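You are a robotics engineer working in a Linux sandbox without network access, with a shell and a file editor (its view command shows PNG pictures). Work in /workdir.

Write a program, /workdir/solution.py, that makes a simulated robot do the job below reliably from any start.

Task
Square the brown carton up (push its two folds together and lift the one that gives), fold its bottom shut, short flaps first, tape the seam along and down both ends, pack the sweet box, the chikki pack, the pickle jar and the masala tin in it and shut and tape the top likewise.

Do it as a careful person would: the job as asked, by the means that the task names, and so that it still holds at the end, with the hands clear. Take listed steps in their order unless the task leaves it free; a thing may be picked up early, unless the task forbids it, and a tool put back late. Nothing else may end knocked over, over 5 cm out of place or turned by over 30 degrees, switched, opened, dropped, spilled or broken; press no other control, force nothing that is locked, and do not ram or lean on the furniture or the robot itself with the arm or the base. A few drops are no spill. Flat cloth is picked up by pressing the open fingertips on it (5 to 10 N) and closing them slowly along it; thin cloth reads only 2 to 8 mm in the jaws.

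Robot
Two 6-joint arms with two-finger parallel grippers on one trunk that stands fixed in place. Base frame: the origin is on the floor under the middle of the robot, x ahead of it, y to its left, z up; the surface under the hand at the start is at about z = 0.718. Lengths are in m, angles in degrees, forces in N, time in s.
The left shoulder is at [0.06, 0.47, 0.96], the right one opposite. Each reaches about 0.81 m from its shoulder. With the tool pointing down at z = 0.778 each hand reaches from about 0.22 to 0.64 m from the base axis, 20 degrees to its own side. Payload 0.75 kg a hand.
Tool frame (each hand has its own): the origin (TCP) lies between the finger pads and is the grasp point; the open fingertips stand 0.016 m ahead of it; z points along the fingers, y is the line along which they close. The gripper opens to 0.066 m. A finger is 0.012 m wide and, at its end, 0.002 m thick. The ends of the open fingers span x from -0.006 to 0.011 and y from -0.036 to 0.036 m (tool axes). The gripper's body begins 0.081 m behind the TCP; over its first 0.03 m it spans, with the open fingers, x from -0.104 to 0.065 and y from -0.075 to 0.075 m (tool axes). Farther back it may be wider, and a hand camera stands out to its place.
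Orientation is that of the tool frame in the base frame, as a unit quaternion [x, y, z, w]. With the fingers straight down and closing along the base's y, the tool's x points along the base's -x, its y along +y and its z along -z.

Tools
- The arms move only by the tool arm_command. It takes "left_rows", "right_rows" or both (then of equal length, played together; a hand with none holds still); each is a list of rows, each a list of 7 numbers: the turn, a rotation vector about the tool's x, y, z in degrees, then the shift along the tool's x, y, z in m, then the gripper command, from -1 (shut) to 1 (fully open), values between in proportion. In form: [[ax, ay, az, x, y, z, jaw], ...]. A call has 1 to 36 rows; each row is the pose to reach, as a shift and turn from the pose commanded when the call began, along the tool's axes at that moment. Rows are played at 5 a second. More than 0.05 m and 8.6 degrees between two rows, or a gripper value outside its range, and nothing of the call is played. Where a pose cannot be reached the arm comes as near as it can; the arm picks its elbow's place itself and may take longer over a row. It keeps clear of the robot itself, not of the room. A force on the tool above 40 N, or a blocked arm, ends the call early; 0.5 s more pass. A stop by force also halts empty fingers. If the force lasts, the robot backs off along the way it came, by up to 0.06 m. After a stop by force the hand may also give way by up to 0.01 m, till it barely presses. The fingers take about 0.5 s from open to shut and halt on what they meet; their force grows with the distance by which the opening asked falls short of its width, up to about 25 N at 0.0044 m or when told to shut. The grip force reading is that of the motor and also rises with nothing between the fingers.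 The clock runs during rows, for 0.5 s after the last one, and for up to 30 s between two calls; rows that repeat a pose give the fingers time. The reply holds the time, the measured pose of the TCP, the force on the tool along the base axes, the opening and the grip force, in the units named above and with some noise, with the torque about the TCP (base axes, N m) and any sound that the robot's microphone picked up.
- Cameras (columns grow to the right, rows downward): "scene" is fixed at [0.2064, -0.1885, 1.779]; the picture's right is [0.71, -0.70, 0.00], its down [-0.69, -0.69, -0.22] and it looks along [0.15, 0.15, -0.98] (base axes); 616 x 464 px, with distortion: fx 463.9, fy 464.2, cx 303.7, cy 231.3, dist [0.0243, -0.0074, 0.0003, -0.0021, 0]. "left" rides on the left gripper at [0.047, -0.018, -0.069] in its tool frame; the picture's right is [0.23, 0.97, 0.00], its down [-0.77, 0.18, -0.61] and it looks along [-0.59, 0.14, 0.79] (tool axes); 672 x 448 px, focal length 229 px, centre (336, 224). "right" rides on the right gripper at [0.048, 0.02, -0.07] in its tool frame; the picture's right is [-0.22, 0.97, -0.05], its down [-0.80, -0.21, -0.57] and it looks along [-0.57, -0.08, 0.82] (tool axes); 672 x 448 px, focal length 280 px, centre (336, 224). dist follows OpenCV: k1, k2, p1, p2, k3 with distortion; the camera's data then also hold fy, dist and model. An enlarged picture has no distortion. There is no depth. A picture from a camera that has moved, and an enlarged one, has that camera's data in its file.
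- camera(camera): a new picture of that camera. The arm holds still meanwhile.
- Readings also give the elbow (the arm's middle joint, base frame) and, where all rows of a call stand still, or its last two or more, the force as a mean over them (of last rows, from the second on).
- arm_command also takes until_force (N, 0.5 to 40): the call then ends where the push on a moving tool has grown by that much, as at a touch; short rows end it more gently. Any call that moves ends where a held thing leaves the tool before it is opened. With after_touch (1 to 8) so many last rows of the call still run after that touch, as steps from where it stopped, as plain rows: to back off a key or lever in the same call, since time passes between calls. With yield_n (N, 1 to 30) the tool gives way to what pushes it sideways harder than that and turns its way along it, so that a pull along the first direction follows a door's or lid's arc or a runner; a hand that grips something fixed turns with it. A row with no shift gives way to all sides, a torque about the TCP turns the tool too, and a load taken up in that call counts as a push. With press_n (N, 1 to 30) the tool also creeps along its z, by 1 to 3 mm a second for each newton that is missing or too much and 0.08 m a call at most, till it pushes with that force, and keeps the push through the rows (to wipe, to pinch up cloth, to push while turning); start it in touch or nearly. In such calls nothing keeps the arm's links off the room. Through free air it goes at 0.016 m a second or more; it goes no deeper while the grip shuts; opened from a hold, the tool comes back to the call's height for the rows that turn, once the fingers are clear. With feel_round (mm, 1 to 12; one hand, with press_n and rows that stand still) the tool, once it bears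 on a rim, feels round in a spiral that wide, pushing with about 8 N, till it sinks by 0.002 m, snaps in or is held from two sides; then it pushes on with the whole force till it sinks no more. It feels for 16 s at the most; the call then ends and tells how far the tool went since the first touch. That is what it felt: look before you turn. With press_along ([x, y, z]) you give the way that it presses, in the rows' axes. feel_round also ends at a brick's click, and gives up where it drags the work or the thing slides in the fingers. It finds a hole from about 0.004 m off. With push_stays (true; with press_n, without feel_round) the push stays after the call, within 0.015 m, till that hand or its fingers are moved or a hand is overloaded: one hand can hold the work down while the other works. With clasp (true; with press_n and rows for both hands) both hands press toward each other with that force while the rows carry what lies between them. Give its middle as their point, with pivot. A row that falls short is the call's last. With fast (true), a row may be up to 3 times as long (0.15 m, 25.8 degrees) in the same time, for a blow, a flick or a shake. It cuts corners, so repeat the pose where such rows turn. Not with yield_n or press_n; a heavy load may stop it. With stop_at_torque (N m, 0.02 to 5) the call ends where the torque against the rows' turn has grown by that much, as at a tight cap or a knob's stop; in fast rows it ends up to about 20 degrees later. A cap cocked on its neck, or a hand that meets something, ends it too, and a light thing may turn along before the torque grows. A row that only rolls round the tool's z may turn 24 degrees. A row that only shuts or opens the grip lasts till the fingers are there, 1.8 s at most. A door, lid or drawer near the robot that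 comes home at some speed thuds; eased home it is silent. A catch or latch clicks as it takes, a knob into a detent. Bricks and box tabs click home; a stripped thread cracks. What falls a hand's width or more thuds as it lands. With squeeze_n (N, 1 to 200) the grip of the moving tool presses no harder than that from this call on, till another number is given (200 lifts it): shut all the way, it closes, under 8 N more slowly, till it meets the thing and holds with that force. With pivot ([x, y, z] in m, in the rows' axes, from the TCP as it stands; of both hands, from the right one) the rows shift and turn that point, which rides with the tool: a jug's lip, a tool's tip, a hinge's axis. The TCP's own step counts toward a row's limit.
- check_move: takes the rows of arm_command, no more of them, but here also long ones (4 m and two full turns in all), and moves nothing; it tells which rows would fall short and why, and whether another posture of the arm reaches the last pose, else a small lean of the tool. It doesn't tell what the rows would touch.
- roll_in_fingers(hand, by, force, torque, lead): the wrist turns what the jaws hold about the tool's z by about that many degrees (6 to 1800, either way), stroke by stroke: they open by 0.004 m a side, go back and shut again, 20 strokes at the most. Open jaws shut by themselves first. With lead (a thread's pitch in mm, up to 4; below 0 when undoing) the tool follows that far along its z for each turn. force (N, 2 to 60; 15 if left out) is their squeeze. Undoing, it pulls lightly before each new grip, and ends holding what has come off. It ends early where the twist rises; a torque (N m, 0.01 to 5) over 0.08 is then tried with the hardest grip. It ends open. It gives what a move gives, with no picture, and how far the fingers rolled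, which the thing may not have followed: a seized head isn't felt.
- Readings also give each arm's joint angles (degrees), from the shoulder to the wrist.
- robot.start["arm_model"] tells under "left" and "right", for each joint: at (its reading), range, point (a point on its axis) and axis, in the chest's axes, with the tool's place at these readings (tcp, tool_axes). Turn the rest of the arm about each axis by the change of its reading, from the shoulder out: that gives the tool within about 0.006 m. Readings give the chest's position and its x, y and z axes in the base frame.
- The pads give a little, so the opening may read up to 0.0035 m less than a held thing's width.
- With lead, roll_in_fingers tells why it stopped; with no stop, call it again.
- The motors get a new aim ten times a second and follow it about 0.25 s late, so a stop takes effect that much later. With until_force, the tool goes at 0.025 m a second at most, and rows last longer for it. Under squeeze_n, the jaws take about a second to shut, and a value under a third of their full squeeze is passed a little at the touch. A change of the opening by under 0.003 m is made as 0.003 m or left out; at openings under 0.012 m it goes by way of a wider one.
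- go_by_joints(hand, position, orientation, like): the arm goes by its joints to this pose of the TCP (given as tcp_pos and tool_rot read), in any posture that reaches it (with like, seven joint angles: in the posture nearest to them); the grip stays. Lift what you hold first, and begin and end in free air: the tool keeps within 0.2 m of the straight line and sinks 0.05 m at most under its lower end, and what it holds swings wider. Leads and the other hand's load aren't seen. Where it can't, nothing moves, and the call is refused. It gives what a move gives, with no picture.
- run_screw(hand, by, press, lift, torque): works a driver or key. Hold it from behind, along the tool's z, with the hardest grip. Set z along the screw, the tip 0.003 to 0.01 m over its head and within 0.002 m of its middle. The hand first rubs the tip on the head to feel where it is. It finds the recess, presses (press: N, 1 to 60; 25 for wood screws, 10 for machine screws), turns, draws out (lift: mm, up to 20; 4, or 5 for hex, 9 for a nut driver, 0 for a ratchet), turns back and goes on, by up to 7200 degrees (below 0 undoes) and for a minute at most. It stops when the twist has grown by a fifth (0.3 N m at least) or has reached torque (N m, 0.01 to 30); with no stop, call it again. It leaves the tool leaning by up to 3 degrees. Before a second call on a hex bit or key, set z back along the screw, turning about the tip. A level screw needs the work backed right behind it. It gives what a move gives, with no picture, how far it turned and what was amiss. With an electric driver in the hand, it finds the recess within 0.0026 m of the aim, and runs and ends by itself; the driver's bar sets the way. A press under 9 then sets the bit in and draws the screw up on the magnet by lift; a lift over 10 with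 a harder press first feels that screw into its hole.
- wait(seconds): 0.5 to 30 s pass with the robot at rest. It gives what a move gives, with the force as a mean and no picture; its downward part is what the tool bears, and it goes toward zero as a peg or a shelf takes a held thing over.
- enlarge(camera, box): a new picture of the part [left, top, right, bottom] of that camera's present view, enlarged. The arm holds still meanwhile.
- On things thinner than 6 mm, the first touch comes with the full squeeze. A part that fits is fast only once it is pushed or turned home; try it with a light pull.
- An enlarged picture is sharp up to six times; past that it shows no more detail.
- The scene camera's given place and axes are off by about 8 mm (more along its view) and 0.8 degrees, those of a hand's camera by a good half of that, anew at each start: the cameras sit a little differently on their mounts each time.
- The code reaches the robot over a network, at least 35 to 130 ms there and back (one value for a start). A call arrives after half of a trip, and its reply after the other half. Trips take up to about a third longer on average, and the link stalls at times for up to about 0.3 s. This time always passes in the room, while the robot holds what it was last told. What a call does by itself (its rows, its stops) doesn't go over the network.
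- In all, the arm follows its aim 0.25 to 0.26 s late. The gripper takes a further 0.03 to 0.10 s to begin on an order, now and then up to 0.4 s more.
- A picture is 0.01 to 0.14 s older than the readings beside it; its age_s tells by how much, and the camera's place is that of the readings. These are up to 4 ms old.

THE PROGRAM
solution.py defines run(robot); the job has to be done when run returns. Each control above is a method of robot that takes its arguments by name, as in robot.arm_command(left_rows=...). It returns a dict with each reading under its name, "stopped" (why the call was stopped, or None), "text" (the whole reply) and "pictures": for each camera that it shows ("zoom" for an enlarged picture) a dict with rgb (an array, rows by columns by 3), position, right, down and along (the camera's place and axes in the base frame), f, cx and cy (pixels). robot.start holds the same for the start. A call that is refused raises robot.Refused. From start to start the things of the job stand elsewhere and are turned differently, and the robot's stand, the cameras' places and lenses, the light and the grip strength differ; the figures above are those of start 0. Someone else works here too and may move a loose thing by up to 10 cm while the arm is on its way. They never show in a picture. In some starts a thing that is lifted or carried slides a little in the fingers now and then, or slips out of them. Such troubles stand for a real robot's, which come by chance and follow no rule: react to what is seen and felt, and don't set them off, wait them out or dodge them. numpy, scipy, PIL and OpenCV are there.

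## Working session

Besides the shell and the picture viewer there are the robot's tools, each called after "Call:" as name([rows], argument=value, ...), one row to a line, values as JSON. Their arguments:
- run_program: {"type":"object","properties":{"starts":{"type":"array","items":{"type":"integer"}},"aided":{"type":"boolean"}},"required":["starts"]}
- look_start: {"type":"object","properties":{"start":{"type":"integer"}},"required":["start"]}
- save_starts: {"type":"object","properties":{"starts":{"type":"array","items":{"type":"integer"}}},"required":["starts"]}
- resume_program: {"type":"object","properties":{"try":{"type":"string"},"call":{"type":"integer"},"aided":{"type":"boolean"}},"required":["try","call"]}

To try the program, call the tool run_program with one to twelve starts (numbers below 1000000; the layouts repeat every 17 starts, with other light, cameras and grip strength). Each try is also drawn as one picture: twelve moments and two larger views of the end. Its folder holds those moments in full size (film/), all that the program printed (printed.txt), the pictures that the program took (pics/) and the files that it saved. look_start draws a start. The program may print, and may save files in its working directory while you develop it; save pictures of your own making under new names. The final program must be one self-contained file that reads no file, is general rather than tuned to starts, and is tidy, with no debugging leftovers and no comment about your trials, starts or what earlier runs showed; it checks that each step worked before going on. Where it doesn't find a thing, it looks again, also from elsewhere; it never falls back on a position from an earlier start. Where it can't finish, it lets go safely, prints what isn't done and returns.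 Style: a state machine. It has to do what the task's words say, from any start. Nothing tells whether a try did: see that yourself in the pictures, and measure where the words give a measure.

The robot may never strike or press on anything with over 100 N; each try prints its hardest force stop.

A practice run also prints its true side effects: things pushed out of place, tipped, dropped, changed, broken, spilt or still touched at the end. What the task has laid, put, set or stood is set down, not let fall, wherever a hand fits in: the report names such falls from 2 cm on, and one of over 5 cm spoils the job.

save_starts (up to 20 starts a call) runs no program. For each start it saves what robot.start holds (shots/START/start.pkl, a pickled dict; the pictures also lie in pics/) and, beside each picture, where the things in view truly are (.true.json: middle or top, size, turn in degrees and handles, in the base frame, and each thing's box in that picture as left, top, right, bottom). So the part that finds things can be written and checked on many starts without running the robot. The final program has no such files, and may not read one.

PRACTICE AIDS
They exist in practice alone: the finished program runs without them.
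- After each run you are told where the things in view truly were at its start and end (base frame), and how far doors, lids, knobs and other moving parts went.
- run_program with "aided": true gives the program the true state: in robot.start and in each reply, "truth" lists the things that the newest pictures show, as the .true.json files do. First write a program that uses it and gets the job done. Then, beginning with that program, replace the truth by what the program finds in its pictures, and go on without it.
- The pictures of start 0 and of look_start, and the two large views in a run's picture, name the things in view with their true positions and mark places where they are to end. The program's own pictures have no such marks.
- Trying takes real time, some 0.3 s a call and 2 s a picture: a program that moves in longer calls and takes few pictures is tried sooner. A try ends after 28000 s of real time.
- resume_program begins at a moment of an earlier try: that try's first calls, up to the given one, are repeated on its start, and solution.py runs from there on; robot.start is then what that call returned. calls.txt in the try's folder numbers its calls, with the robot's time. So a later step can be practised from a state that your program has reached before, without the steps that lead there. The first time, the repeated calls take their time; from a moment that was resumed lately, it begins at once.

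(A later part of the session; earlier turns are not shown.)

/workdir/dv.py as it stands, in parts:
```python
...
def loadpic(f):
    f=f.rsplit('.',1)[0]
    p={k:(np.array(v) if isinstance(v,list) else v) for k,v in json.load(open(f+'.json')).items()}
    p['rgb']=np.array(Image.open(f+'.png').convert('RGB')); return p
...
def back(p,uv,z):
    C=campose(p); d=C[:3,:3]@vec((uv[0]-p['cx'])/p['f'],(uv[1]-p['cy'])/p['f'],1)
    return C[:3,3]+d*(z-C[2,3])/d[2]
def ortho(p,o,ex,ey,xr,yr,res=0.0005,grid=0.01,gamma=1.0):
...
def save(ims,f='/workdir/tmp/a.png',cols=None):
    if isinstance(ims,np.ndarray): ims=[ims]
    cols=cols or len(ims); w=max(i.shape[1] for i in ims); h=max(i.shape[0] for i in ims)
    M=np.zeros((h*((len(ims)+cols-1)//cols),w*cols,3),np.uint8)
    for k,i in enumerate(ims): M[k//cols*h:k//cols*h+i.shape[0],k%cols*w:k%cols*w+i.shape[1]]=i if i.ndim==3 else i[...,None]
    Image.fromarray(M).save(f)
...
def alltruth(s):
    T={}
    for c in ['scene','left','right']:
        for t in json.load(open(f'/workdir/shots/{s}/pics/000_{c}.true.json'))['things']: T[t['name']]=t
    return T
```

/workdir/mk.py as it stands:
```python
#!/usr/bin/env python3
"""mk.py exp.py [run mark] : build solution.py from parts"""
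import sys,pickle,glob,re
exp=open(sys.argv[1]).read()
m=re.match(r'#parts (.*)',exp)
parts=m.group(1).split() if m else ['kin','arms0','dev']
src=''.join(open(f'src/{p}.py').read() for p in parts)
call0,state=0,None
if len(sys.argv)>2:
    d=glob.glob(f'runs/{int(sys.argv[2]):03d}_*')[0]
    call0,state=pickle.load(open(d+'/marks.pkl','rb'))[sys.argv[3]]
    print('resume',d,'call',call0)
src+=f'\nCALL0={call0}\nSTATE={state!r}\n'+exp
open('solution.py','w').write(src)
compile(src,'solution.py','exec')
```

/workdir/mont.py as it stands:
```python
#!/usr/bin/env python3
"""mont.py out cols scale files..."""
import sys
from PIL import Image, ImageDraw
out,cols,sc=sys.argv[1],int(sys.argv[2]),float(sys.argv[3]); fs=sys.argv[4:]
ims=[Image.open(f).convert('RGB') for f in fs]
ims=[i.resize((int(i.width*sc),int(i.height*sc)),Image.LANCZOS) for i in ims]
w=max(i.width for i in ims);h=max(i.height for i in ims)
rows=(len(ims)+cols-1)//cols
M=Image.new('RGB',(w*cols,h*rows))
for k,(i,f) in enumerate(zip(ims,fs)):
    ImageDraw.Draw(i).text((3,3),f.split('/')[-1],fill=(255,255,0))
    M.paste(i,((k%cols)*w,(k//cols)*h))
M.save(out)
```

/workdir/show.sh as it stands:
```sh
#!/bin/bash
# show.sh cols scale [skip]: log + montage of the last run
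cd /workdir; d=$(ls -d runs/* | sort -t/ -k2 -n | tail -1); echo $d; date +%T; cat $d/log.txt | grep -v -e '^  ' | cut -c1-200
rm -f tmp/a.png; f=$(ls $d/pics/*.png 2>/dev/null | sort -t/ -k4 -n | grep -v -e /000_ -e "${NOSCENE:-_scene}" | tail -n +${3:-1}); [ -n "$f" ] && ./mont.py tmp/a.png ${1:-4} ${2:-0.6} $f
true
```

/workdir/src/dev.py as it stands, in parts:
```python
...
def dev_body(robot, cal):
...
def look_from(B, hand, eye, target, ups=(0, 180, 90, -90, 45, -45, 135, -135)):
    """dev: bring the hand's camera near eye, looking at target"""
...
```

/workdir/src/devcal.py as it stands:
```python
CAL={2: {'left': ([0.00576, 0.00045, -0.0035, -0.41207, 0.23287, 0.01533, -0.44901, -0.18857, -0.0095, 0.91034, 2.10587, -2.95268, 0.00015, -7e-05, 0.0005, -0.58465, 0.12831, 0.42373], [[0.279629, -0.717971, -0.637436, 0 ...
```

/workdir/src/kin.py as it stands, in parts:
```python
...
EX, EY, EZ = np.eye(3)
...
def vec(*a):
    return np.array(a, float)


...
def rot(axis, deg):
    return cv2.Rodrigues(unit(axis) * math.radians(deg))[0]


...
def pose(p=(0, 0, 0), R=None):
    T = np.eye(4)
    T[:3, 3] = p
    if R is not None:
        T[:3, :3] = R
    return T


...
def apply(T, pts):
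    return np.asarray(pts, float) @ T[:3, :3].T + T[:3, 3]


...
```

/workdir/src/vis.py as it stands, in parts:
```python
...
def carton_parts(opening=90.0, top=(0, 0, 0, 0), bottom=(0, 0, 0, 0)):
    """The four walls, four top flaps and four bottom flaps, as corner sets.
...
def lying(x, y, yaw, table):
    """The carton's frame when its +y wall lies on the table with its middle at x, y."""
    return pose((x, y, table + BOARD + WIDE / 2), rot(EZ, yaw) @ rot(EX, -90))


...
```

View /workdir/tmp/a.png

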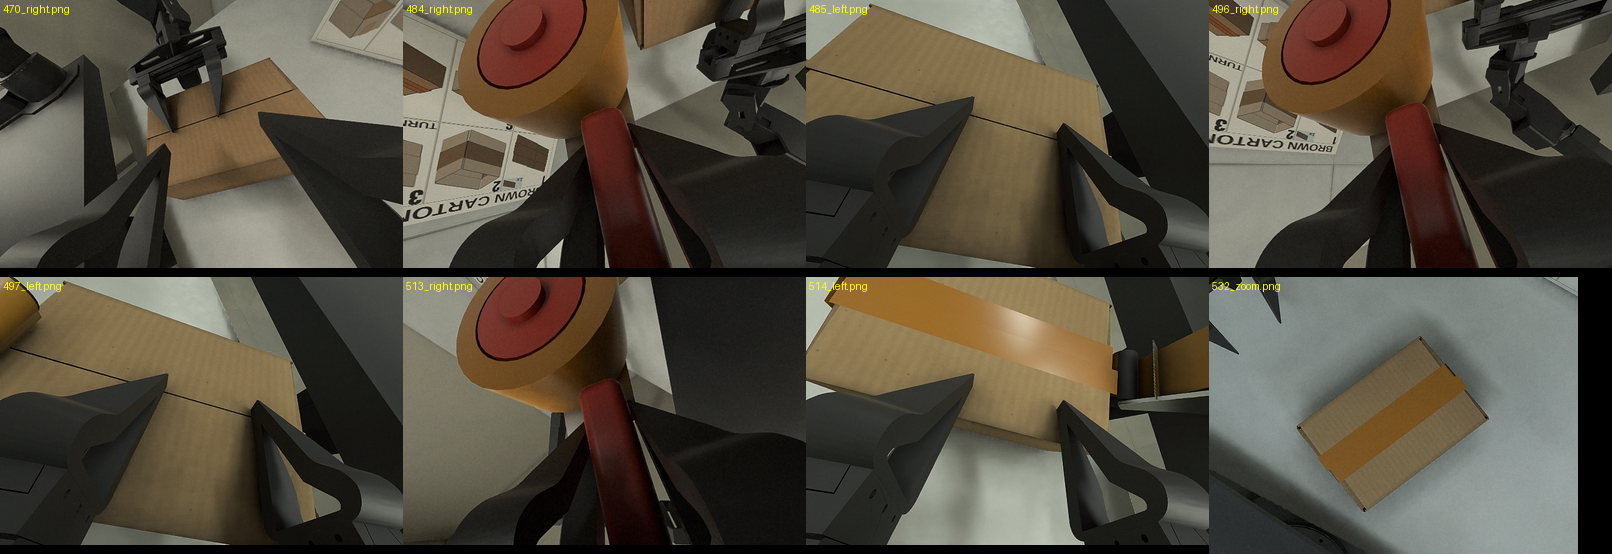

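```bash
cd /workdir; grep -v -e hold -e BBF runs/052_start2/log.txt | cut -c1-62 | awk '/TEXT/{t=$0; sub(/.*heard:/,"",t); next}{print $0, t; t=""}' | head -34; cat > exp/e39.py <<'E'
#parts kin vis arms dev devcal
def main(robot):
    cal=CAL[2]; B,(K,H,G)=dev_body(robot,cal); zt=B.table
    look_from(B,'left',apply(K,(0.2,0.12,0.04)),apply(K,(0.11,0,-0.05)))
    look_from(B,'left',apply(K,(-0.2,0.1,0.09)),apply(K,(-0.11,0,-0.05)))
E
./mk.py exp/e39.py 60 cut
```

```text
[184] (150, 10, 25, 0, 0) [149.  -2.   9.] 89 [149.  -1. 160.] 
[185] (140, -55, 40, 0, 0) [139.  -4. -55.] 88 [178.  -2.  90. 
[186] (130, -55, 42, 0, 0) [131.  -1. -52.] 90 [176.  -1.  92. 
[187] (126, -55, 42, -11, 0) [111.   4. -57.] 91 [165.   3.  8  rip
[188] (126, -36, 42, -11, 0) [107.   3. -41.] 90 [163.   4. 10 
[189] (126, -20, 42, -11, 0) [107.   3. -24.] 90 [163.   4. 11  rip
[190] (126, -4, 42, -11, 0) [108.   4.  -6.] 91 [163.   4. 137  rip
[191] (134, -4, 40, 0, 0) [130.  -2.  -9.] 90 [171.   1. 134.] 
[192] (130, 24, 35, 0, 0) [130.  -1.  20.] 90 [158.   0. 166.] 
[193] (104, 24, 33, 0, 0) [104.  -1.  22.] 90 [126.   1. 169.] 
[197] (104, 18, 33, 0, 0) [103.  -1.  19.] 90 [125.  -1. 168.] 
[199] (104, 14, 33, 0, -7) [103.  -4.  14.] 89 [124.  -2. 163. 
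[200] (95, 14, 33, 0, -7) [99. -2. 11.] 89 [120.  -1. 161.] 0.  rip
[201] (85, 14, 33, 0, -7) [90. -3. 11.] 89 [109.  -1. 161.] 0. 
[202] (75, 14, 33, 0, -7) [81. -2. 12.] 89 [101.  -2. 161.] 0.  rip
[203] (65, 14, 33, 0, -7) [70. -2. 11.] 89 [ 89.  -1. 161.] 0.  rip
[204] (55, 14, 33, 0, -7) [60. -2. 12.] 89 [ 80.  -1. 161.] 0. 
[205] (45, 14, 33, 0, -7) [50. -2. 12.] 89 [ 70.  -1. 161.] 0.  rip
[209] (0, 14, 33, 0, -7) [ 5. -2. 12.] 89 [ 25.  -1. 161.] 0.0  rip
[210] (-50, 14, 28, 0, -7) [-47.  -2.  12.] 89 [-38.  -2. 162.  rip, rip, rip
[211] (-104, 14, 22, 0, -7) [-102.   -2.   12.] 89 [-110.   -3  rip, rip, rip
[212] (-104, 24, 20, 0, 0) [-106.   -3.   21.] 89 [-117.   -3. 
[213] (-134, 24, -10, 0, 0) [-135.   -3.   21.] 89 [-221.   -4 
[214] (-134, -8, -30, 0, 0) [-133.   -2.  -11.] 89 [-256.   -4 
[216] (-131, -8, -30, 0, 0) [-130.   -2.   -9.] 91 [-253.   -1 
[217] (-126, -8, -30, 8, 0) [-123.    1.   -6.] 90 [-247.    1  rip
[218] (-126, -16, -30, 8, 0) [-122.   -0.  -13.] 90 [-247.   - 
[219] (-126, -24, -30, 8, 0) [-122.   -1.  -21.] 90 [-247.   -  rip
[220] (-126, -32, -30, 8, 0) [-122.   -1.  -29.] 91 [-247.   - 
[221] (-126, -40, -30, 8, 0) [-122.   -1.  -38.] 91 [-246.   -  rip
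[222] (-126, -48, -30, 8, 0) [-122.   -2.  -46.] 90 [-246.   - 
[223] (-126, -56, -30, 8, 0) [-122.   -2.  -53.] 90 [-246.   - 
[224] MARK end 
[225] (-126, -56, -20, 9, 0) [-118.   -2.  -54.] 90 [-227.   - 
resume runs/060_start2 call 465
```

Call:
resume_program(try="060_start2", call=465)

```text
start 2: the program ran to its end; ended at 920 s after 2 calls; force stops 0; side effects: tape gun is still touched; picture: runs/061_start2/film.png
truly, at the start (base frame, m): brown carton middle [0.467, -0.07, 0.713], turned -84.0 degrees; sweet box middle [0.398, 0.142, 0.728], turned 170.0 degrees; brown carton inside top [0.418, -0.075, 0.79], turned -84.0 degrees; chikki pack middle [0.403, 0.253, 0.725], turned 167.0 degrees; pickle jar middle [0.271, 0.347, 0.74], turned 69.0 degrees; masala tin middle [0.287, 0.13, 0.734], turned -77.0 degrees; brown carton front bottom flap middle [0.374, -0.079, 0.713], turned to 0.0 degrees (shut 90.0, open 0.0); brown carton left bottom flap middle [0.374, -0.044, 0.719], turned to 0.0 degrees (shut 90.0, open 0.0); brown carton back bottom flap middle [0.388, -0.229, 0.722], turned to 0.0 degrees (shut 90.0, open 0.0); brown carton left wall middle [0.464, -0.035, 0.719], turned to 2.0 degrees (shut 90.0, open 0.0); brown carton back wall middle [0.482, -0.22, 0.722], turned to 178.0 degrees (shut 90.0, open 0.0); brown carton left top flap middle [0.553, -0.027, 0.719], turned to 0.0 degrees (shut 90.0, open 0.0); brown carton front top flap middle [0.561, -0.061, 0.713], turned to 0.0 degrees (shut 90.0, open 0.0); brown carton back top flap middle [0.575, -0.21, 0.722], turned to 0.0 degrees (shut 90.0, open 0.0); red tape gun middle [0.501, -0.437, 0.74], turned 9.0 degrees
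truly, at the end (base frame, m): brown carton middle [0.359, -0.061, 0.769], turned 159.0 degrees; red tape gun middle [0.389, -0.395, 1.108], turned -17.0 degrees; brown carton right wall middle [0.28, 0.052, 0.769], turned to 87.5 degrees (shut 90.0, open 0.0); brown carton right top flap middle [0.316, 0.04, 0.818], turned to 92.9 degrees (shut 90.0, open 0.0); brown carton back top flap middle [0.395, 0.049, 0.824], turned to 90.4 degrees (shut 90.0, open 0.0); brown carton back wall middle [0.409, 0.084, 0.769], turned to 92.5 degrees (shut 90.0, open 0.0); brown carton front top flap middle [0.373, -0.025, 0.824], turned to 90.3 degrees (shut 90.0, open 0.0); brown carton left top flap middle [0.452, -0.016, 0.818], turned to 93.3 degrees (shut 90.0, open 0.0); brown carton left wall middle [0.488, -0.029, 0.769], turned to 87.5 degrees (shut 90.0, open 0.0)
truly, parts that move: brown carton front bottom flap turns from 90 (shut) to 0 (open) degrees: 0 at the start, 0 to 90.3 on the way, 90 at the end; brown carton left bottom flap turns from 90 (shut) to 0 (open) degrees: 0 at the start, 0 to 90 on the way, 89.7 at the end; brown carton back bottom flap turns from 90 (shut) to 0 (open) degrees: 0 at the start, 0 to 90.3 on the way, 90 at the end; brown carton left wall turns from 90 (shut) to 0 (open) degrees: 2 at the start, 2 to 87.5 on the way, 87.5 at the end; brown carton back wall turns from 90 (shut) to 0 (open) degrees: 178 at the start, 92.5 to 178 on the way, 92.5 at the end; brown carton left top flap turns from 90 (shut) to 0 (open) degrees: 0 at the start, 0 to 93.4 on the way, 93.3 at the end; brown carton front top flap turns from 90 (shut) to 0 (open) degrees: 0 at the start, -78.3 to 90.4 on the way, 90.3 at the end; brown carton back top flap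 turns from 90 (shut) to 0 (open) degrees: 0 at the start, -76.7 to 90.4 on the way, 90.4 at the end
```

```bash
cd /workdir && ./show.sh 2 1.0
```

```text
runs/061_start2
11:56:58
[465] no look [0.6137 0.0521 0.8647]
```

View /workdir/tmp/a.png

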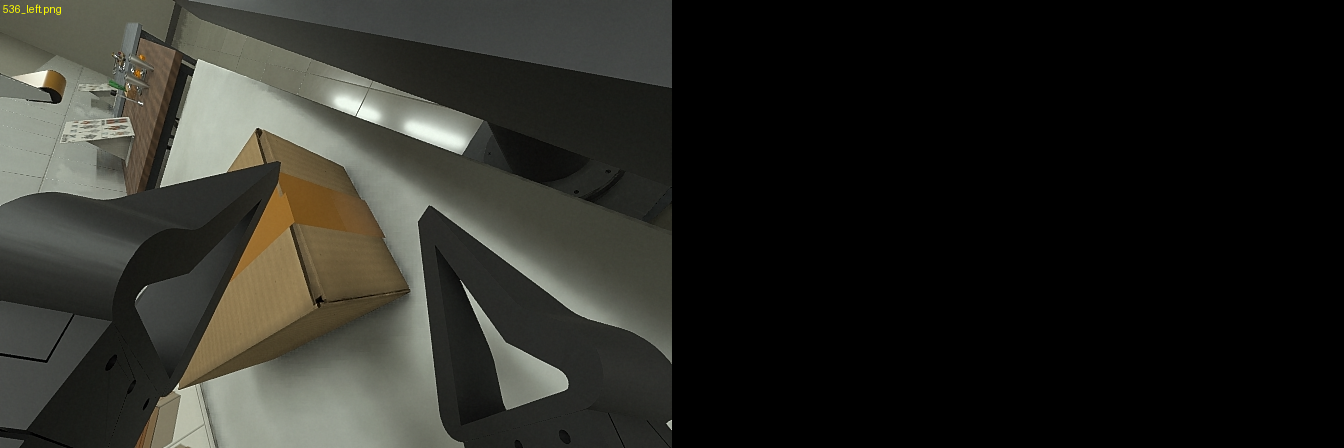

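```bash
cd /workdir && for f in e6 e8 e9 e14 e16; do echo "## $f"; cat exp/$f.py; done
```

```text
## e6
#parts kin vis arms dev devcal
def main(robot):
    cal=CAL[2]; B,ex=dev_body(robot,cal)
    def lw(): return max((robot.truth[n]['now'] for n in ('brown carton left wall','brown carton right wall') if n in robot.fresh),default=-1)
    def st(t): log(t,'LW',lw(),robot.thing('brown carton'))
    zt=B.table; t=robot.truth['brown carton']; yaw=t['yaw']
    o=vec(*t['centre'][:2],zt); u=rot(EZ,yaw)@EX; v=np.cross(EZ,u)
    P=lambda a,b,z:o+a*u+b*v+z*EZ
    def lean(d,el):
        z=d*cosd(el)-EZ*sind(el)
        return axes(z,np.cross(EZ,d))
    CO=vec(-0.001,0,0.016)
    B.things['carton']=(pose(P(0.075,0,0.006),rot(EZ,yaw)),vec(0.185,0.131,0.007))
    L=placed(lean(u,84),CO,P(-0.115,0,0.0005))
    B.travel('left',shifted(L,EZ*0.04-u*0.01)); B.settle('left'); B.move(left=[shifted(L,-u*0.01),L],speed=0.04); rp(B,'left')
    R=lambda r,a,el=50:placed(lean(-u,el),CO,P(0.11+r*cosd(a),0,0.0037+r*sind(a)))
    B.travel('right',shifted(R(0.165,1),EZ*0.04)); B.settle('right'); B.move(right=[R(0.165,0.8),R(0.149,0.8)],speed=0.04); rp(B,'right'); st('down')
    def RR(a,el,up):
        own=CO+vec(-0.294,0,-0.956)*up
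        return placed(lean(-u,el),own,P(0.1137+0.15*cosd(a),0,0.0037+0.15*sind(a))),own
    for f,a,el,up,ell in ((5,2,50,0.005,84),(11,2,50,0.005,84),(11,5,50,0.005,84),(11,9,52,0.005,84),(9,14,56,0.006,84),(7,22,64,0.007,84),(5,35,75,0.009,84),(4,50,85,0.011,70),(3,70,90,0.012,52),(2,85,95,0.012,40),(2,95,95,0.012,38)):
        R_,own=RR(a,el,up); d=unit(-u*(0.22+0.15*cosd(a))-EZ*0.15*sind(a))
        B['left'].push=(u*f-EZ*3,CO); B['right'].push=(d*f,own)
        L=placed(lean(u,ell),CO,P(-0.115,0,0.0104*cosd(ell)))
        B.move(left=L,right=R_,speed=0.01+a*0.001); rp(B,'right',f); st(a)
        if a in (50,95): robot.camera(camera='right'); snap(robot,P(0.075,0,0.05))
    dmark('sq',B); B['right'].push=(0*u,CO)
    for a in (88,80,70,60,50):
        B.move(right=RR(a,90,0.012)[0],speed=0.04); st(a)
    B.rest(10); st('rest'); B.rest(20); st('rest'); log(robot.angles()); snap(robot,P(0.075,0,0.05))
    dmark('sq2',B)
## e8
#parts kin vis arms dev devcal
def main(robot):
    cal=CAL[2]; B,ex=dev_body(robot,cal)
    def st(t): log(t,'LW',lw(robot),robot.thing('brown carton'))
    zt=B.table; yaw=-86.5
    o=vec(0.433,0.001,zt); u=rot(EZ,yaw)@EX; v=np.cross(EZ,u)
    P=lambda a,b,z:o+a*u+b*v+z*EZ
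    HK=vec(0.004,-0.0337,0.004)
    def RR(a,el=78):
        return placed(axes(-u*cosd(el)-EZ*sind(el),-u),HK,P(0.1137+0.15*cosd(a),0,0.0037+0.15*sind(a)))
    B.move(right=[shifted(B['right'].aim,u*0.03-EZ*0.02),shifted(B['right'].aim,u*0.04+EZ*0.04)]); st('free')
    B.move(right=[shifted(RR(37),u*0.02+EZ*0.04),shifted(RR(37),u*0.01),RR(37)]); st('on')
    for f,a in ((3,50),(3,70),(2,88)):
        d=unit(-u*(0.22+0.15*cosd(a))-EZ*0.15*sind(a))
        B['right'].push=(d*f,HK)
        B.move(right=RR(a),speed=0.06); rp(B,'right',f); st(a)
    B.press('right',-u*2-EZ*8,HK); rp(B,'right'); st('pressed')
    B['left'].push=(0*u,CO); L=B['left'].aim
    B.move(left=[shifted(L,-u*0.05+EZ*0.01),placed(lean(u,60),TIP,P(-0.28,0,0.1))]); st('left away'); rp(B,'right'); snap(robot,P(0,0,0.1))
    dmark('sq',B)
    for a in (100,110,120,130):
        B.move(right=RR(a),speed=0.05); rp(B,'right'); st(a)
    snap(robot,P(0,0,0.1))
    B['right'].push=(-u*2-EZ*4,HK)
    for a in (110,90,80,70,60,50):
        B.move(right=RR(a),speed=0.05); st(a)
        if a==80:
            B['right'].push=(0*u,HK); B.move(right=shifted(RR(70),EZ*0.03),speed=0.03); st('let go'); B.rest(20); st('rest'); break
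## e9
#parts kin vis arms dev devcal
def main(robot):
    cal=CAL[2]; B,ex=dev_body(robot,cal)
    def st(t): log(t,'LW',lw(robot),robot.thing('brown carton'))
    zt=B.table; yaw=-86.5
    o=vec(0.433,0.001,zt); u=rot(EZ,yaw)@EX; v=np.cross(EZ,u)
    P=lambda a,b,z:o+a*u+b*v+z*EZ
    HK=vec(0.004,-0.0337,0.004)
    def RR(a,el=78):
        return placed(axes(-u*cosd(el)-EZ*sind(el),-u),HK,P(0.1137+0.15*cosd(a),0,0.0037+0.15*sind(a)))
    B['right'].push=(-u*2-EZ*5,HK)
    B.move(right=[RR(a) for a in (100,110,120,130)],speed=0.05); st('over')
    B.press('right',-EZ*15,HK); st('hard')
    B['right'].push=(-u*2-EZ*4,HK)
    B.move(right=[RR(a) for a in (120,110,100,90,80)],speed=0.05)
    B['right'].push=(0*u,HK); B.move(right=shifted(RR(70),EZ*0.04),speed=0.03); st('let go')
    B.things['carton']=(pose(P(0.01,0,0.08),rot(EZ,yaw)),vec(0.13,0.131,0.08))
    B.move(right=shifted(RR(70),EZ*0.06+u*0.15))
    dmark('tube',B)
    box=B.things.pop('red tape gun')
    for el,gx in ((70,-0.069),(50,-0.069)):
        g=robot.truth['red tape gun']; R=rot(EZ,g['yaw']); G=pose(vec(*g['centre'][:2],zt)-R@vec(-0.0365,-0.0087,0),R)
        T=G@placed(lean(EX,el),(0.004,0,0.006),(gx,-0.024,0.018))
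        B.travel('right',shifted(T,EZ*0.07-R@EX*0.005)); B.settle('right'); log(robot.thing('red tape gun'))
        B.move(right=[shifted(T,-R@EX*0.005),T],speed=0.05); rp(B,'right'); B.grip('right',0); rp(B,'right'); log(robot.thing('red tape gun'))
        robot.camera(camera='right')
        B.move(right=shifted(T,EZ*0.04),speed=0.03); rp(B,'right'); log(robot.thing('red tape gun')); B.rest(10); rp(B,'right'); log(robot.thing('red tape gun'),B.reply['right_grasp_force'])
        robot.camera(camera='right')
        B.move(right=shifted(T,EZ*0.003),speed=0.03); B.grip('right',OPEN); B.move(right=shifted(T,EZ*0.07-R@EX*0.01)); log(robot.thing('red tape gun'))
## e14
#parts kin vis arms dev devcal
def main(robot):
    cal=CAL[2]; B,ex=dev_body(robot,cal)
    def st(t): log(t,robot.angles(),robot.thing('brown carton')[12:])
    zt=B.table; yaw=-86.3; u=rot(EZ,yaw)@EX; v=np.cross(EZ,u)
    edge=vec(0.435,-0.019,0.865)-v*0.1312
    hd=rot(EZ,28)@v
    def T(d,el): return placed(axes(hd*cosd(el)-EZ*sind(el),-EZ),TIP,edge+hd*d)
    way=[shifted(T(-0.035,42),EZ*0.03),T(0,30),T(0.03,20),T(0.055,3)]
    G=way[-1]; W=pose(edge+v*0.1312,np.column_stack([u,-EZ,v]))   # back wall frame
    def Wt2(t,s,z): return pose(W[:3,3]*(1,1,0)*(1-s)+vec(0.465,-0.05,0)*s+EZ*(zt+z),rot(EZ,yaw*(1-s)-90*s)@rot(EX,-90-90*t))
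    rel=inv(W)@G
    turn=[Wt2(t,s,z)@rel for t,s,z in ((0,0,0.17),(0.17,0.1,0.2),(0.33,0.3,0.215),(0.5,0.5,0.22),(0.67,0.7,0.21),(0.83,0.9,0.185),(1,1,0.16),(1,1,0.132))]
    log(np.array(B.posture_for('right',way+turn))[::6].round(0))
    B.grip('right',0.04); B.travel('right',way[0],way[1:]+turn); B.settle('right')
    B.move(right=way[1:],speed=0.05)
    B.grip('right',0); st('pinched')
    B['right'].weight=(1.0,vec(0,0,0.06))
    B.move(right=turn[:2],speed=0.05); st('up')
    B.move(right=turn[2:-1],speed=0.08,spin=25); st('turned')
    B.move(right=turn[-1],speed=0.03); st('down'); rp(B,'right')
    B['right'].weight=(0.0,vec(0,0,0.06))
    B.grip('right',0.04); B.move(right=shifted(turn[-1],-turn[-1][:3,2]*0.08)); st('stood')
    tr=robot.truth
    c=(np.array(tr['brown carton']['centre'])+np.array(tr['brown carton back wall']['centre']))/2
    B.things['carton']=(pose(c,rot(EZ,tr['brown carton']['yaw'])),vec(0.125,0.08,0.131)); log(c)
    dmark('stood',B)
    if tr['brown carton']['tilt']<80: return
    op=lw(robot); y0=tr['brown carton']['yaw']
    x=rot(EZ,y0)@EX
    def P(s,a,r=0.05,el=45):
        n=rot(EZ,y0+90-op)@EX*s
        h=c-x*s*0.112+EZ*0.0518
        return placed(lean(n,el),TIP,h+r*(n*sind(a)+EZ*cosd(a))+(-n*cosd(a)+EZ*sind(a))*0.005)
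    for h,s in (('left',1),('right',-1)):
        B.grip(h,0.05); B.travel(h,P(s,-20),[P(s,a) for a in (0,45,90,110)]); B.settle(h)
    for a in (0,10,20,30,45,60,75,90):
        B.move(left=P(1,a),right=P(-1,a),speed=0.04); st(a)
    snap(robot,c)
    B.move(left=[P(1,a) for a in (70,50,30)],right=[P(-1,a) for a in (70,50,30)]); st('rel')
    B.move(left=[P(1,a) for a in (50,70,90,110)],right=[P(-1,a) for a in (50,70,90,110)],speed=0.05); st('110'); rp(B,'left'); rp(B,'right')
    robot.camera(camera='right')
    B.move(left=[P(1,a) for a in (90,70,50,30)],right=[P(-1,a) for a in (90,70,50,30)]); st('rel')
    dmark('short',B,c)
## e16
#parts kin vis arms dev devcal
def main(robot):
    cal=CAL[2]; B,ex=dev_body(robot,cal)
    def st(t): log(t,robot.angles(),robot.thing('brown carton')[12:-16])
    zt=B.table; yaw=-86.3; u=rot(EZ,yaw)@EX; v=np.cross(EZ,u)
    hl=vec(0,0.0769,0)
    K0=placed(np.column_stack([u,EZ,-v]),hl-EZ*LONG_RIM,(0.435,-0.019,0.865))
    def G(d,el): 
        z=EX*sind(20)-EZ*cosd(20)
        return placed(axes(z*cosd(el)-EY*sind(el),EY),TIP,hl+EZ*FLAP+EX*0.01+z*d)
    way=[K0@T for T in (shifted(G(-0.035,42),EY*0.03),G(0,30),G(0.03,20),shifted(G(0.055,6),EY*0.003))]
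    K=pose((0.39,-0.07,zt+FLAP+2*LONG_RIM),rot(EZ,-15))
    def mid(t,s,z):
        a,b=apply(K0,hl-EZ*LONG_RIM),apply(K,hl-EZ*LONG_RIM)
        return placed(rot(EZ,yaw*(1-s)-15*s)@rot(EX,90-90*t),hl-EZ*LONG_RIM,(a*(1-s)+b*s)*(1,1,0)+EZ*(zt+z)+EY*0.08*sind(180*t)**0.5)
    turn=[mid(*a)@G(0.055,0) for a in ((0.07,0,0.175),(0.17,0.1,0.2),(0.33,0.3,0.21),(0.5,0.5,0.21),(0.67,0.7,0.2),(0.83,0.9,0.175),(1,1,0.145),(1,1,0.131))]
    log(np.array(B.posture_for('left',way+turn))[::6].round(0))
    B.grip('left',0.04); B.travel('left',way[0],way[1:]+turn); B.settle('left')
    B.move(left=way[1:],speed=0.05); B.grip('left',0); st('pinched')
    B['left'].weight=(0.8,vec(0,0,0.06))
    B.move(left=turn[:2],speed=0.05); B.move(left=turn[2:-1],speed=0.08,spin=25)
    B['left'].weight=(0.0,vec(0,0,0.06))
    B.move(left=turn[-1],speed=0.03); st('down'); rp(B,'left')
    B.things['carton']=(K@pose((0,0,-LONG_RIM)),vec(0.125,0.08,0.131))
    dmark('stood',B,K)
    for a in (10,20,35):
        B.move(left=K@turned(G(0.055,0),hl,EX,-a),spin=20); st(-a)
    B.grip('right',0)
    for s,k in ((1,'R'),(-1,'L')):
        c,W=true_walls(robot); h,n=W[k]; Y=K[:3,1]
        pts=((-0.02,0.10,20),(-0.015,0.062,20),(0.012,0.062,18),(0.034,0.056,15),(0.034,0.035,13),(0.034,0.02,12),(0.032,0,10),(0.03,-0.014,8),(0.028,-0.028,8),(0.025,-0.035,8),(0.03,0,10),(0.03,0.05,15),(0.03,0.11,20))
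        way=[placed(axes(Y*sind(tl)-EZ*cosd(tl),-K[:3,0]),TIP,h+n*x+np.cross(EZ,n)*-s*0.02+EZ*(z+0.002)) for x,z,tl in pts]
        if s>0: B.travel('right',way[0],way[1:])
        else: B.move(right=way[0])
        B.settle('right')
        for T,p in list(zip(way,pts))[1:]:
            B.move(right=T,speed=0.04); st(p[:2])
        robot.camera(camera='left'); robot.camera(camera='right')
    dmark('short',B,K)
```

```bash
cd /workdir && cat tmp/cal1.py tmp/cal2.py tmp/fing.py; ls exp/e[345].py; head -c 2500 exp/e4.py
```

```text
from dv import *
out={}
for st in (2,13,16):
    T=alltruth(st); C=calls((7,st))
    names={'brown carton':0,'brown carton back wall':2,'brown carton left wall':3,'brown carton front top flap':4,'brown carton back top flap':6,'brown carton left top flap':7,'brown carton front bottom flap':8,'brown carton back bottom flap':10,'brown carton left bottom flap':11}
    flat=carton_parts(2.1); c=T['brown carton']
    r=optimize.least_squares(lambda p:np.concatenate([apply(lying(*p),flat[i].mean(0))-T[n]['centre'] for n,i in names.items() if n in T]),[*c['centre'][:2],c['yaw'],0.71])
    print(st,r.x,np.abs(r.fun).max()); parts=[apply(lying(*r.x),f) for f in flat]
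    for h in HANDS:
        P=pics((7,st),h)[1:23]; idx=[i for i,c in enumerate(C) if c[0]=='camera' and c[1]['camera']==h]; D=[];ims=[]
        mx=np.percentile([loadpic(f)['rgb'].max(2) for f in P],70,axis=0); hid=cv2.dilate((mx<0.55*np.percentile(mx,80)).astype(np.uint8),np.ones((5,5)))
        m0=pickle.load(open('tmp/mounts.pkl','rb'))[len(out)]
        for f,i in zip(P,idx):
            v=View(loadpic(f)); lum=v.rgb.sum(2); v.white=np.median(v.tint[lum>np.percentile(lum,70)],0)
            v.hidden=hid
            model=lambda p:(parts,[v.given@pose(p[:3],cv2.Rodrigues(np.radians(p[3:]))[0])])
            p,q,e=fit_outline(model,m0,[.005]*3+[2]*3,[(v,card_map(v))],(24,16,12,6,4,4))
            v.pose=model(p)[1][0]; ims.append(overlay(v,parts,e[0]))
            cs=np.vstack(parts); ends,t,px,n=e[0]
            J_=lambda r:np.delete(r[h+'_joint angles'],2)
            D.append(dict(T=toolof(C[i-1][2],h),given=v.given,fit=v.pose,q=q,X=cs[ends[:,0]]*(1-t)+cs[ends[:,1]]*t,px=px,n=n,f=v.focal,c=v.centre,dq=J_(C[i-1][2])-J_(C[i-3][2]),p=p))
        print(h,np.mean([d['p'] for d in D],0),np.std([d['p'] for d in D],0),np.round([d['q'] for d in D],2).min())
        out[st,h]=D
        if st==13 and h=='left': save(ims[:6],cols=3)
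pickle.dump(out,open('tmp/cal1.pkl','wb'))
from servo import *
D=pickle.load(open('tmp/cal1.pkl','rb')); G=pickle.load(open('tmp/fing.pkl','rb'))
def wedge(s,w):
    x0,x1,t,xa,xb,yi,yo,zt,yb=s
    P=np.array([(x0,0,zt),(x1,0,zt),(x0,t,zt),(x1,t,zt),(xa,yi,-34),(xb,yi,-34),(xa,yo,-34),(xb,yo+yb,-34)])/1000+(0,w/2,0)
    return np.vstack([P,P*(1,-1,1)])
S0=vec(-1.07,9.3,0.5,-16.5,20.4,4,21.4,16,-0.6)
mp=lambda p:pose(p[:3]/1000,cv2.Rodrigues(np.radians(p[3:]))[0])
def pr(C,X,f,c): y=apply(inv(C),X); return y[:,:2]/y[:,2:]*f+c
for key in D:
    D[key]=[d for d in D[key] if d['q']>0.8]
    for d in D[key]:
        d['j']=postures(key[1],d['T'])[0]; d['F']=levers(key[1],d['j'])[0]; d['g']=d['F']@vec(1,.65,.06,-0.005)
        for k in 'X','px','n': d[k]=d[k][::3]
OUT={}
def go(name,sp):
    # own: mount6, off6, focal, flex6, lash6, base6, harm12, gain6
    sizes=dict(mount=[3,3,8,.4,.4,.4],off=[1.5]*6,foc=[0.02],flex=[0,5,10,50,50,50],lash=[.3]*6,glash=[.5]*6,base=[3,3,3,.3,.3,.3],harm=[.5]*12,harm2=[.5]*12,gain=[0.01]*6,tool=[3,3,3,1,1,1])
    use=['mount','off']+sp; sc=np.concatenate([sizes[u] for u in use]); print('==',name)
    for k,key in enumerate(D):
        h=key[1]
        def un(x):
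            x=x*sc;o={u:np.zeros(len(sizes[u])) for u in sizes};i=0
            for u in use: o[u]=x[i:i+len(sizes[u])];i+=len(sizes[u])
            return o
        def res(x,split=False):
            o=un(x); a=[];b=[]; M=G[k][0][2]@mp(o['mount']); fs=1+o['foc'][0]
            for f,c,giv,w,(ends,t,px,n) in G[k]:
                W=wedge(S0,w); ok=(ends%8<4).any(1); a.append(0.3*((pr(M,W[ends[:,0]]*(1-t)+W[ends[:,1]]*t,f*fs,c)-px)*n).sum(1)[ok])
            for d in D[key]:
                j=d['j']; jr=np.radians(j)
                q=j+o['off']+o['flex']*d['g']+o['lash']*np.tanh(d['dq']/0.5)+o['glash']*np.tanh(d['g']/0.003)+o['harm'][:6]*np.sin(jr)+o['harm'][6:]*np.cos(jr)+o['harm2'][:6]*np.sin(2*jr)+o['harm2'][6:]*np.cos(2*jr)+o['gain']*(j-[30,15,100,0,60,0])
                B=pose(shoulder(h))
                b.append(((pr(B@mp(o['base'])@inv(B)@forward(h,q)[0]@mp(o['tool'])@M,d['X'],d['f']*fs,d['c'])-d['px'])*d['n']).sum(1))
            if split: return np.concatenate(a)/0.3,np.concatenate(b)
            return np.concatenate(a+b+[x*2])
        r=optimize.least_squares(res,np.zeros(len(sc)),loss='soft_l1',max_nfev=15); a,b=res(r.x,True); o=un(r.x)
        OUT[key]=(np.r_[o['base']*([.001]*3+[1]*3),o['off'],o['tool']*([.001]*3+[1]*3)].round(5).tolist(),(G[k][0][2]@mp(o['mount'])).round(6).tolist())
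        print(key,len(D[key]),np.abs(a).mean().round(2),np.abs(b).mean().round(2),*[f'{u}{o[u].round(3 if u in "focgain" else 1)}' for u in use] if name=='v' else '')
if __name__=='__main__':
    go('v',[]); go('v',['flex']); 
    for e in (['foc'],['lash'],['glash'],['base'],['harm'],['gain'],['tool']): go(e[0],['flex']+e)
from dv import *
def wedge(s,w):
    x0,x1,t,xa,xb,yi,yo,ya,yb=s
    P=np.array([(x0,0,16),(x1,0,16),(x0,t,16),(x1,t,16),(xa,yi,-34),(xb,yi+ya,-34),(xa,yo,-34),(xb,yo+yb,-34)])/1000+(0,w/2,0)
    return [P,P*(1,-1,1)]
S0=vec(-1,10.5,1.5,-20,19,4.6,22,0,0)
data=[]
def prep(p,T):
    v=View(p); v.given=inv(T)@v.given; lum=cv2.GaussianBlur(v.rgb.max(2),(0,0),0.8)
    ref=np.percentile(lum,75)
    return v,1-ramp(lum/ref,0.45,0.7)
for st in (2,13,16):
    C=calls((7,st))
    for h in HANDS:
        P=pics((7,st),h)[1:]; idx=[i for i,c in enumerate(C) if c[0]=='camera' and c[1]['camera']==h]; g=[]
        for k in (21,22,23):
            p=loadpic(P[k]); r=C[idx[k]-1][2]
            if k==21: p['rgb']=np.percentile([loadpic(f)['rgb'] for f in P[:22]],60,axis=0)
            g.append((*prep(p,toolof(r,h)),r[h+'_grip_width']))
        data.append(g); print([x[2] for x in g])
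mp=lambda p:pose(p[:3],cv2.Rodrigues(np.radians(p[3:]))[0])
def hide(v,w):
    m=np.ones_like(v.hidden)
    for P in wedge(S0,w):
        Q=P.copy(); Q[4:]=P[:4]+(P[4:]-P[:4])*0.72
        cv2.fillConvexPoly(m,cv2.convexHull(v.project(Q).astype(np.int32)),0)
    v.hidden=cv2.erode(m,cv2.getStructuringElement(cv2.MORPH_ELLIPSE,(81,81)))
S=S0.copy(); ps=[np.zeros(6) for g in data]
for it in range(3):
    E=[]
    for k,g in enumerate(data):
        ee=[]
        for v,m,w in g:
            v.pose=v.given@mp(ps[k]); hide(v,w)
            p,q,e=fit_outline(lambda p:(wedge(S,w),[v.given@mp(p)]),ps[k],[.004]*3+[.5]*3,[(v,m)],(30,20,12,6,4) if it==0 else (6,4))
            ee.append(e[0])
        E.append(ee)
    def res(x):
        s=x[:9]; out=[(s-S0)/2]
        for k,g in enumerate(data):
            p=x[9+6*k:15+6*k]*([.001]*3+[1]*3); out.append(p/([.003]*3+[.3]*3))
            for (v,m,w),(ends,t,px,n) in zip(g,E[k]):
                c=np.vstack(wedge(s,w)); ok=(ends%8<4).any(1)
                out.append((((v.project(c[ends[:,0]]*(1-t)+c[ends[:,1]]*t,v.given@mp(p))-px)*n).sum(1))[ok])
        return np.concatenate(out)
    r=optimize.least_squares(res,np.r_[S,np.concatenate([p*([1000]*3+[1]*3) for p in ps])],loss='soft_l1',max_nfev=30)
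    S=r.x[:9]; ps=[r.x[9+6*k:15+6*k]*([.001]*3+[1]*3) for k in range(len(data))]
    print(S,np.median(np.abs(r.fun)))
print(r.x[9:].reshape(-1,6).round(2))
ims=[]
for k in (2,5):
    for (v,m,w),e in zip(data[k],E[k]):
        v.pose=v.given@mp(ps[k]); ims.append(overlay(v,wedge(S,w),None)[100:400,100:600])
save(ims,cols=3); pickle.dump(ps,open('tmp/mounts.pkl','wb'))
pickle.dump([[(v.focal,v.centre,v.given,w,e) for (v,m,w),e in zip(g,ee)] for g,ee in zip(data,E)],open('tmp/fing.pkl','wb'))
exp/e3.py
exp/e4.py
exp/e5.py
HP=np.array([(0,.036,.016),(0,-.036,.016),(0,.078,-.09),(0,-.078,-.09),(-.115,0,-.11),(.066,0,-.08),(0,0,-.2)])
def clear(h,q,zt):
    T=forward(h,q)[0]; X=apply(T,HP)
    return X[:,2].min()>zt+0.10 and X[:,0].max()<0.66 and all((X[:,0]>0.24)|(X[:,2]>0.9)) and slack(q)>8 and q[2]>20 and q[2]<150 and q[4]>15
def jmove(A,h,q1,**kw):
    q0=A.q[h]; n=max(1,int(np.abs(q1-q0).max()/5))
    A.move(**{h:[forward(h,q0+(q1-q0)*(i+1)/n)[0] for i in range(n)]},speed=0.24,spin=42,**kw); A.q[h]=q1
def main(robot):
    A=Arms(robot); rng=np.random.default_rng(1); A.q={}
    c=robot.truth['brown carton']; zt=c['foot_top_z'][0]
    u=rot(EZ,c['yaw'])@EX; o=vec(*c['centre'][:2],zt)+0.075*u
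    park=vec(-10,-10,85,0,100,0)
    for h in HANDS:
        A.goto(h,forward(h,park)[0]); A.q[h]=park
    for h in HANDS:
        k=0
        while k<22:
            eye=o+vec(rng.uniform(-.25,.15),SIDE[h]*rng.uniform(-.1,.4),rng.uniform(.2,.4))
            R=axes(o-eye,rot(EZ,rng.uniform(0,360))@EX)@rot(EY,45)
            T=placed(R,(.05,0,-.067),eye); qs=postures(h,T)
            if not qs or np.abs(qs[0]-A.q[h]).max()>110 or not all(clear(h,A.q[h]+(qs[0]-A.q[h])*t,zt) for t in np.linspace(0.05,1,20)): continue
            k+=1
            jmove(A,h,qs[0])
            jmove(A,h,qs[0]+rng.uniform(-2.5,2.5,6),hold=int(rng.integers(0,3)))
            A.take(robot.wait(seconds=0.5))
            robot.camera(camera=h)
        A.move(jaw={h:0},hold=4); robot.camera(camera=h)
        A.move(jaw={h:-1},hold=4); robot.camera(camera=h)
        jmove(A,h,park)
    robot.camera(camera='scene'); snap(robot,o,0.25)
```

```bash
cd /workdir && cat > tmp/t.py <<'E'
from dv import *
ims=[]
for s in range(17):
    T=alltruth(s); p=loadpic(f'shots/{s}/pics/000_scene.png'); c=T['brown carton']; zt=c['foot_top_z'][0]
    im=ortho(p,vec(0,0,zt),-EY,EX,(-0.65,0.8),(0.1,0.95),res=0.0038,grid=0,gamma=0.7).copy()
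    def px(X): X=np.asarray(X); return np.c_[(-X[:,1]+0.65)/0.0038,(0.95-X[:,0])/0.0038].astype(np.int32)
    G=pose(c['centre'],rot(EZ,c['yaw'])); cv2.polylines(im,[px(apply(G,[(-.11,.131,0),(-.11,-.131,0),(.26,-.131,0),(.26,.131,0)]))],False,(255,255,0))
    for n,t in T.items():
        if n in('sweet box','chikki pack','pickle jar','masala tin','red tape gun','leaflet'):
            a,b=np.array(t['size'][:2])/2; cv2.polylines(im,[px(apply(pose(t['centre'],rot(EZ,t['yaw'])),[(a,b,0),(-a,b,0),(-a,-b,0),(a,-b,0)]))],n!='red tape gun',(0,255,0))
    cv2.polylines(im,[px([(0.29,0.3),(0.58,0.3),(0.58,-0.3),(0.29,-0.3)])],True,(0,0,255))
    cv2.putText(im,f"{s} {c['yaw']:.0f} g{T.get('red tape gun',{}).get('yaw',999):.0f}",(4,215),0,0.5,(255,255,255))
    ims.append(im)
save(ims,cols=5)
E
python3 tmp/t.py
```

```text
Traceback (most recent call last):
  File "/workdir/tmp/t.py", line 4, in <module>
    T=alltruth(s); p=loadpic(f'shots/{s}/pics/000_scene.png'); c=T['brown carton']; zt=c['foot_top_z'][0]
                                                                 ~^^^^^^^^^^^^^^^^
KeyError: 'brown carton'
```

View /workdir/tmp/a.png

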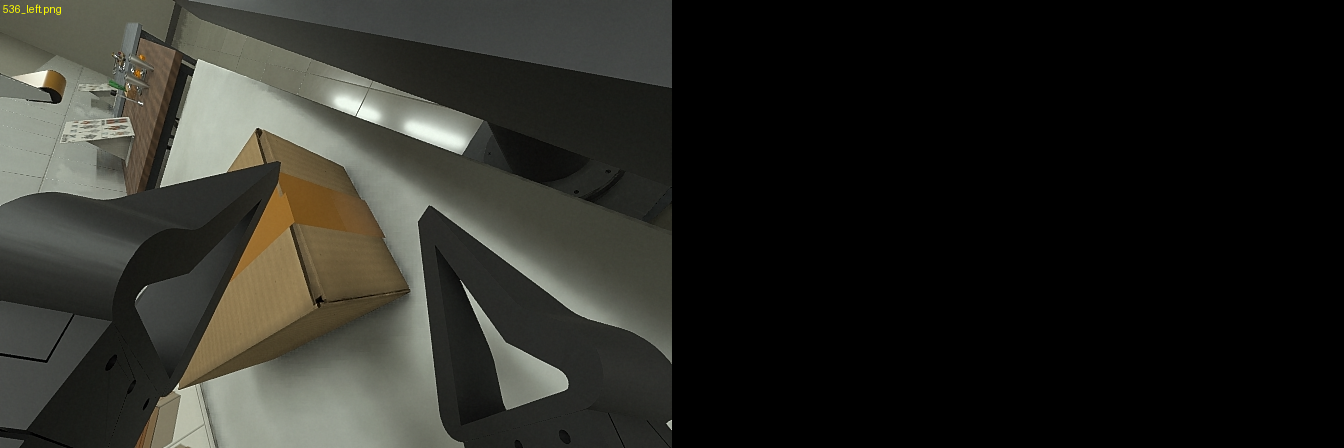

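```bash
cd /workdir && cat >> dv.py <<'E'

FLATNAMES={'brown carton':0,'brown carton right wall':1,'brown carton back wall':2,'brown carton left wall':3,'brown carton front top flap':4,'brown carton right top flap':5,'brown carton back top flap':6,'brown carton left top flap':7,'brown carton front bottom flap':8,'brown carton right bottom flap':9,'brown carton back bottom flap':10,'brown carton left bottom flap':11}
def trueflat(T):
    flat=carton_parts(2.1)
    return optimize.least_squares(lambda p:np.concatenate([apply(lying(*p),flat[i].mean(0))-T[n]['centre'] for n,i in FLATNAMES.items() if n in T]),[0.45,0,-90,0.71]).x
E
sed -i "s/c=T\['brown carton'\]; zt=c\['foot_top_z'\]\[0\]/f=trueflat(T); zt=f[3]; c=dict(centre=(f[0],f[1],zt),yaw=f[2])/" tmp/t.py; python3 tmp/t.py
```

```text
(no output)
```

View /workdir/tmp/a.png

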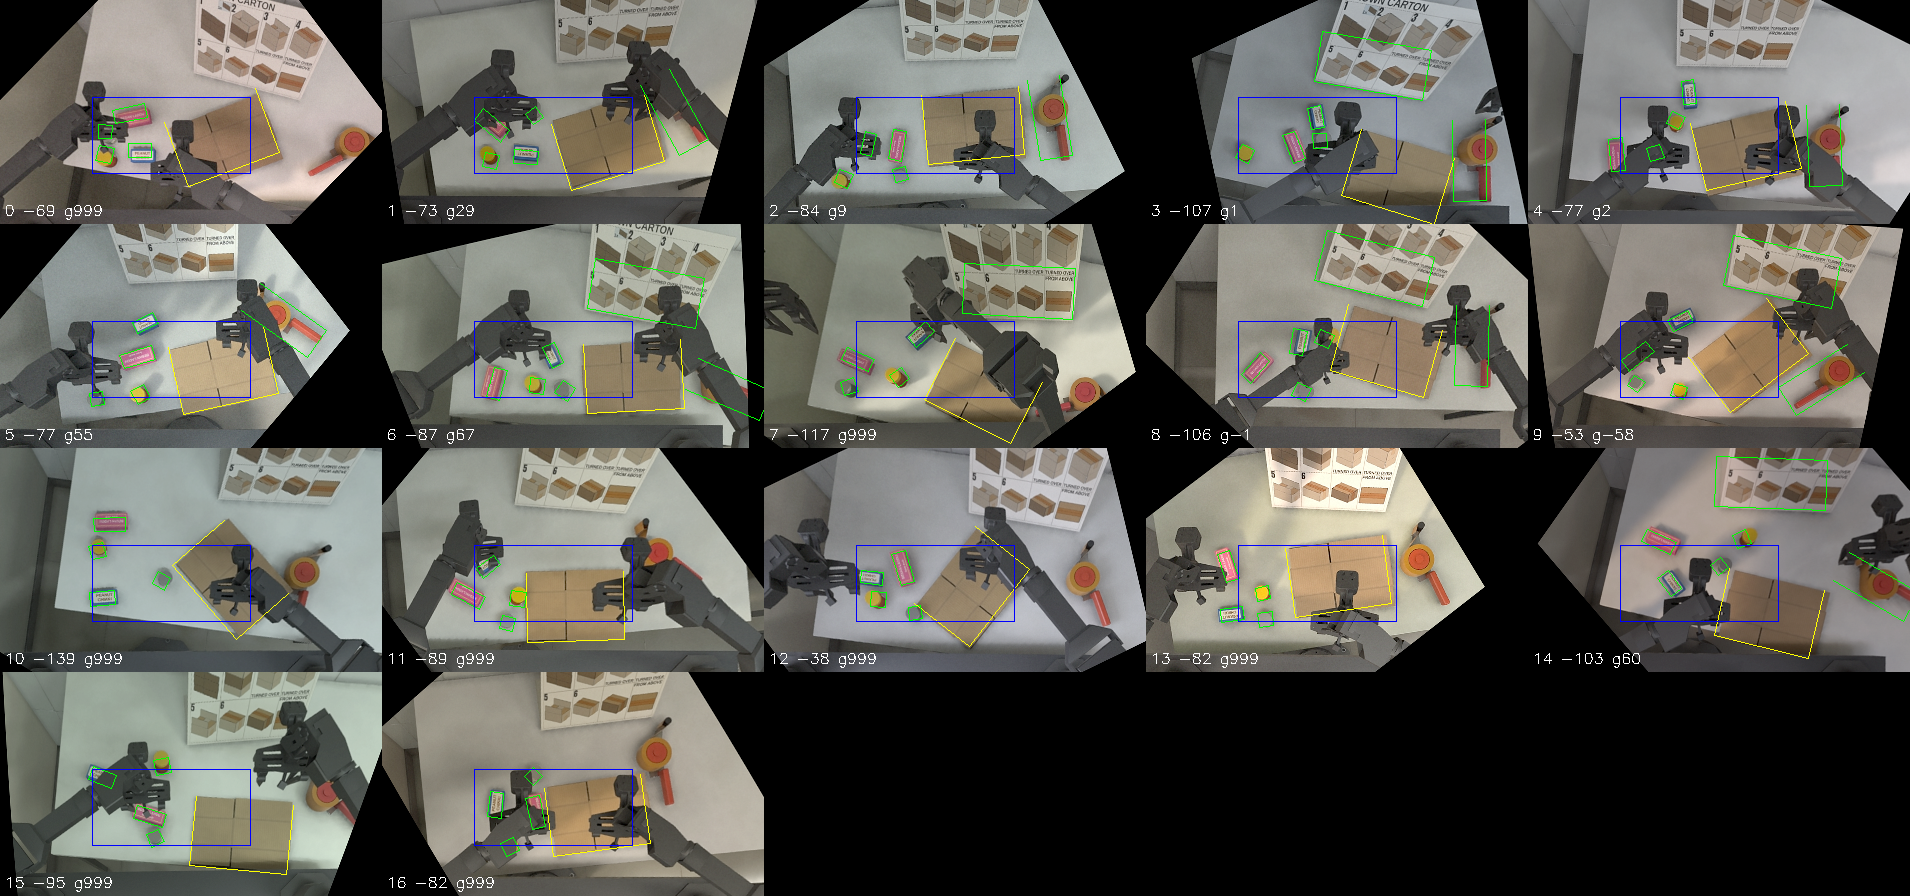

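Call:
save_starts(starts=[19,36,24,41,25,42])

```text
shots/19: start.pkl, pics/000_scene.true.json, pics/000_right.true.json, pics/000_left.true.json
shots/36: start.pkl, pics/000_scene.true.json, pics/000_right.true.json, pics/000_left.true.json
shots/24: start.pkl, pics/000_scene.true.json, pics/000_right.true.json, pics/000_left.true.json
shots/41: start.pkl, pics/000_scene.true.json, pics/000_right.true.json, pics/000_left.true.json
shots/25: start.pkl, pics/000_scene.true.json, pics/000_right.true.json, pics/000_left.true.json
shots/42: start.pkl, pics/000_scene.true.json, pics/000_right.true.json, pics/000_left.true.json
```

```bash
cd /workdir
sed -i "s/for s in range(17)/for s in (2,19,36,7,24,41,8,25,42)/; s/cols=5/cols=3/" tmp/t.py; python3 tmp/t.py; cp tmp/t.py tmp/layouts.py
```

```text
(no output)
```

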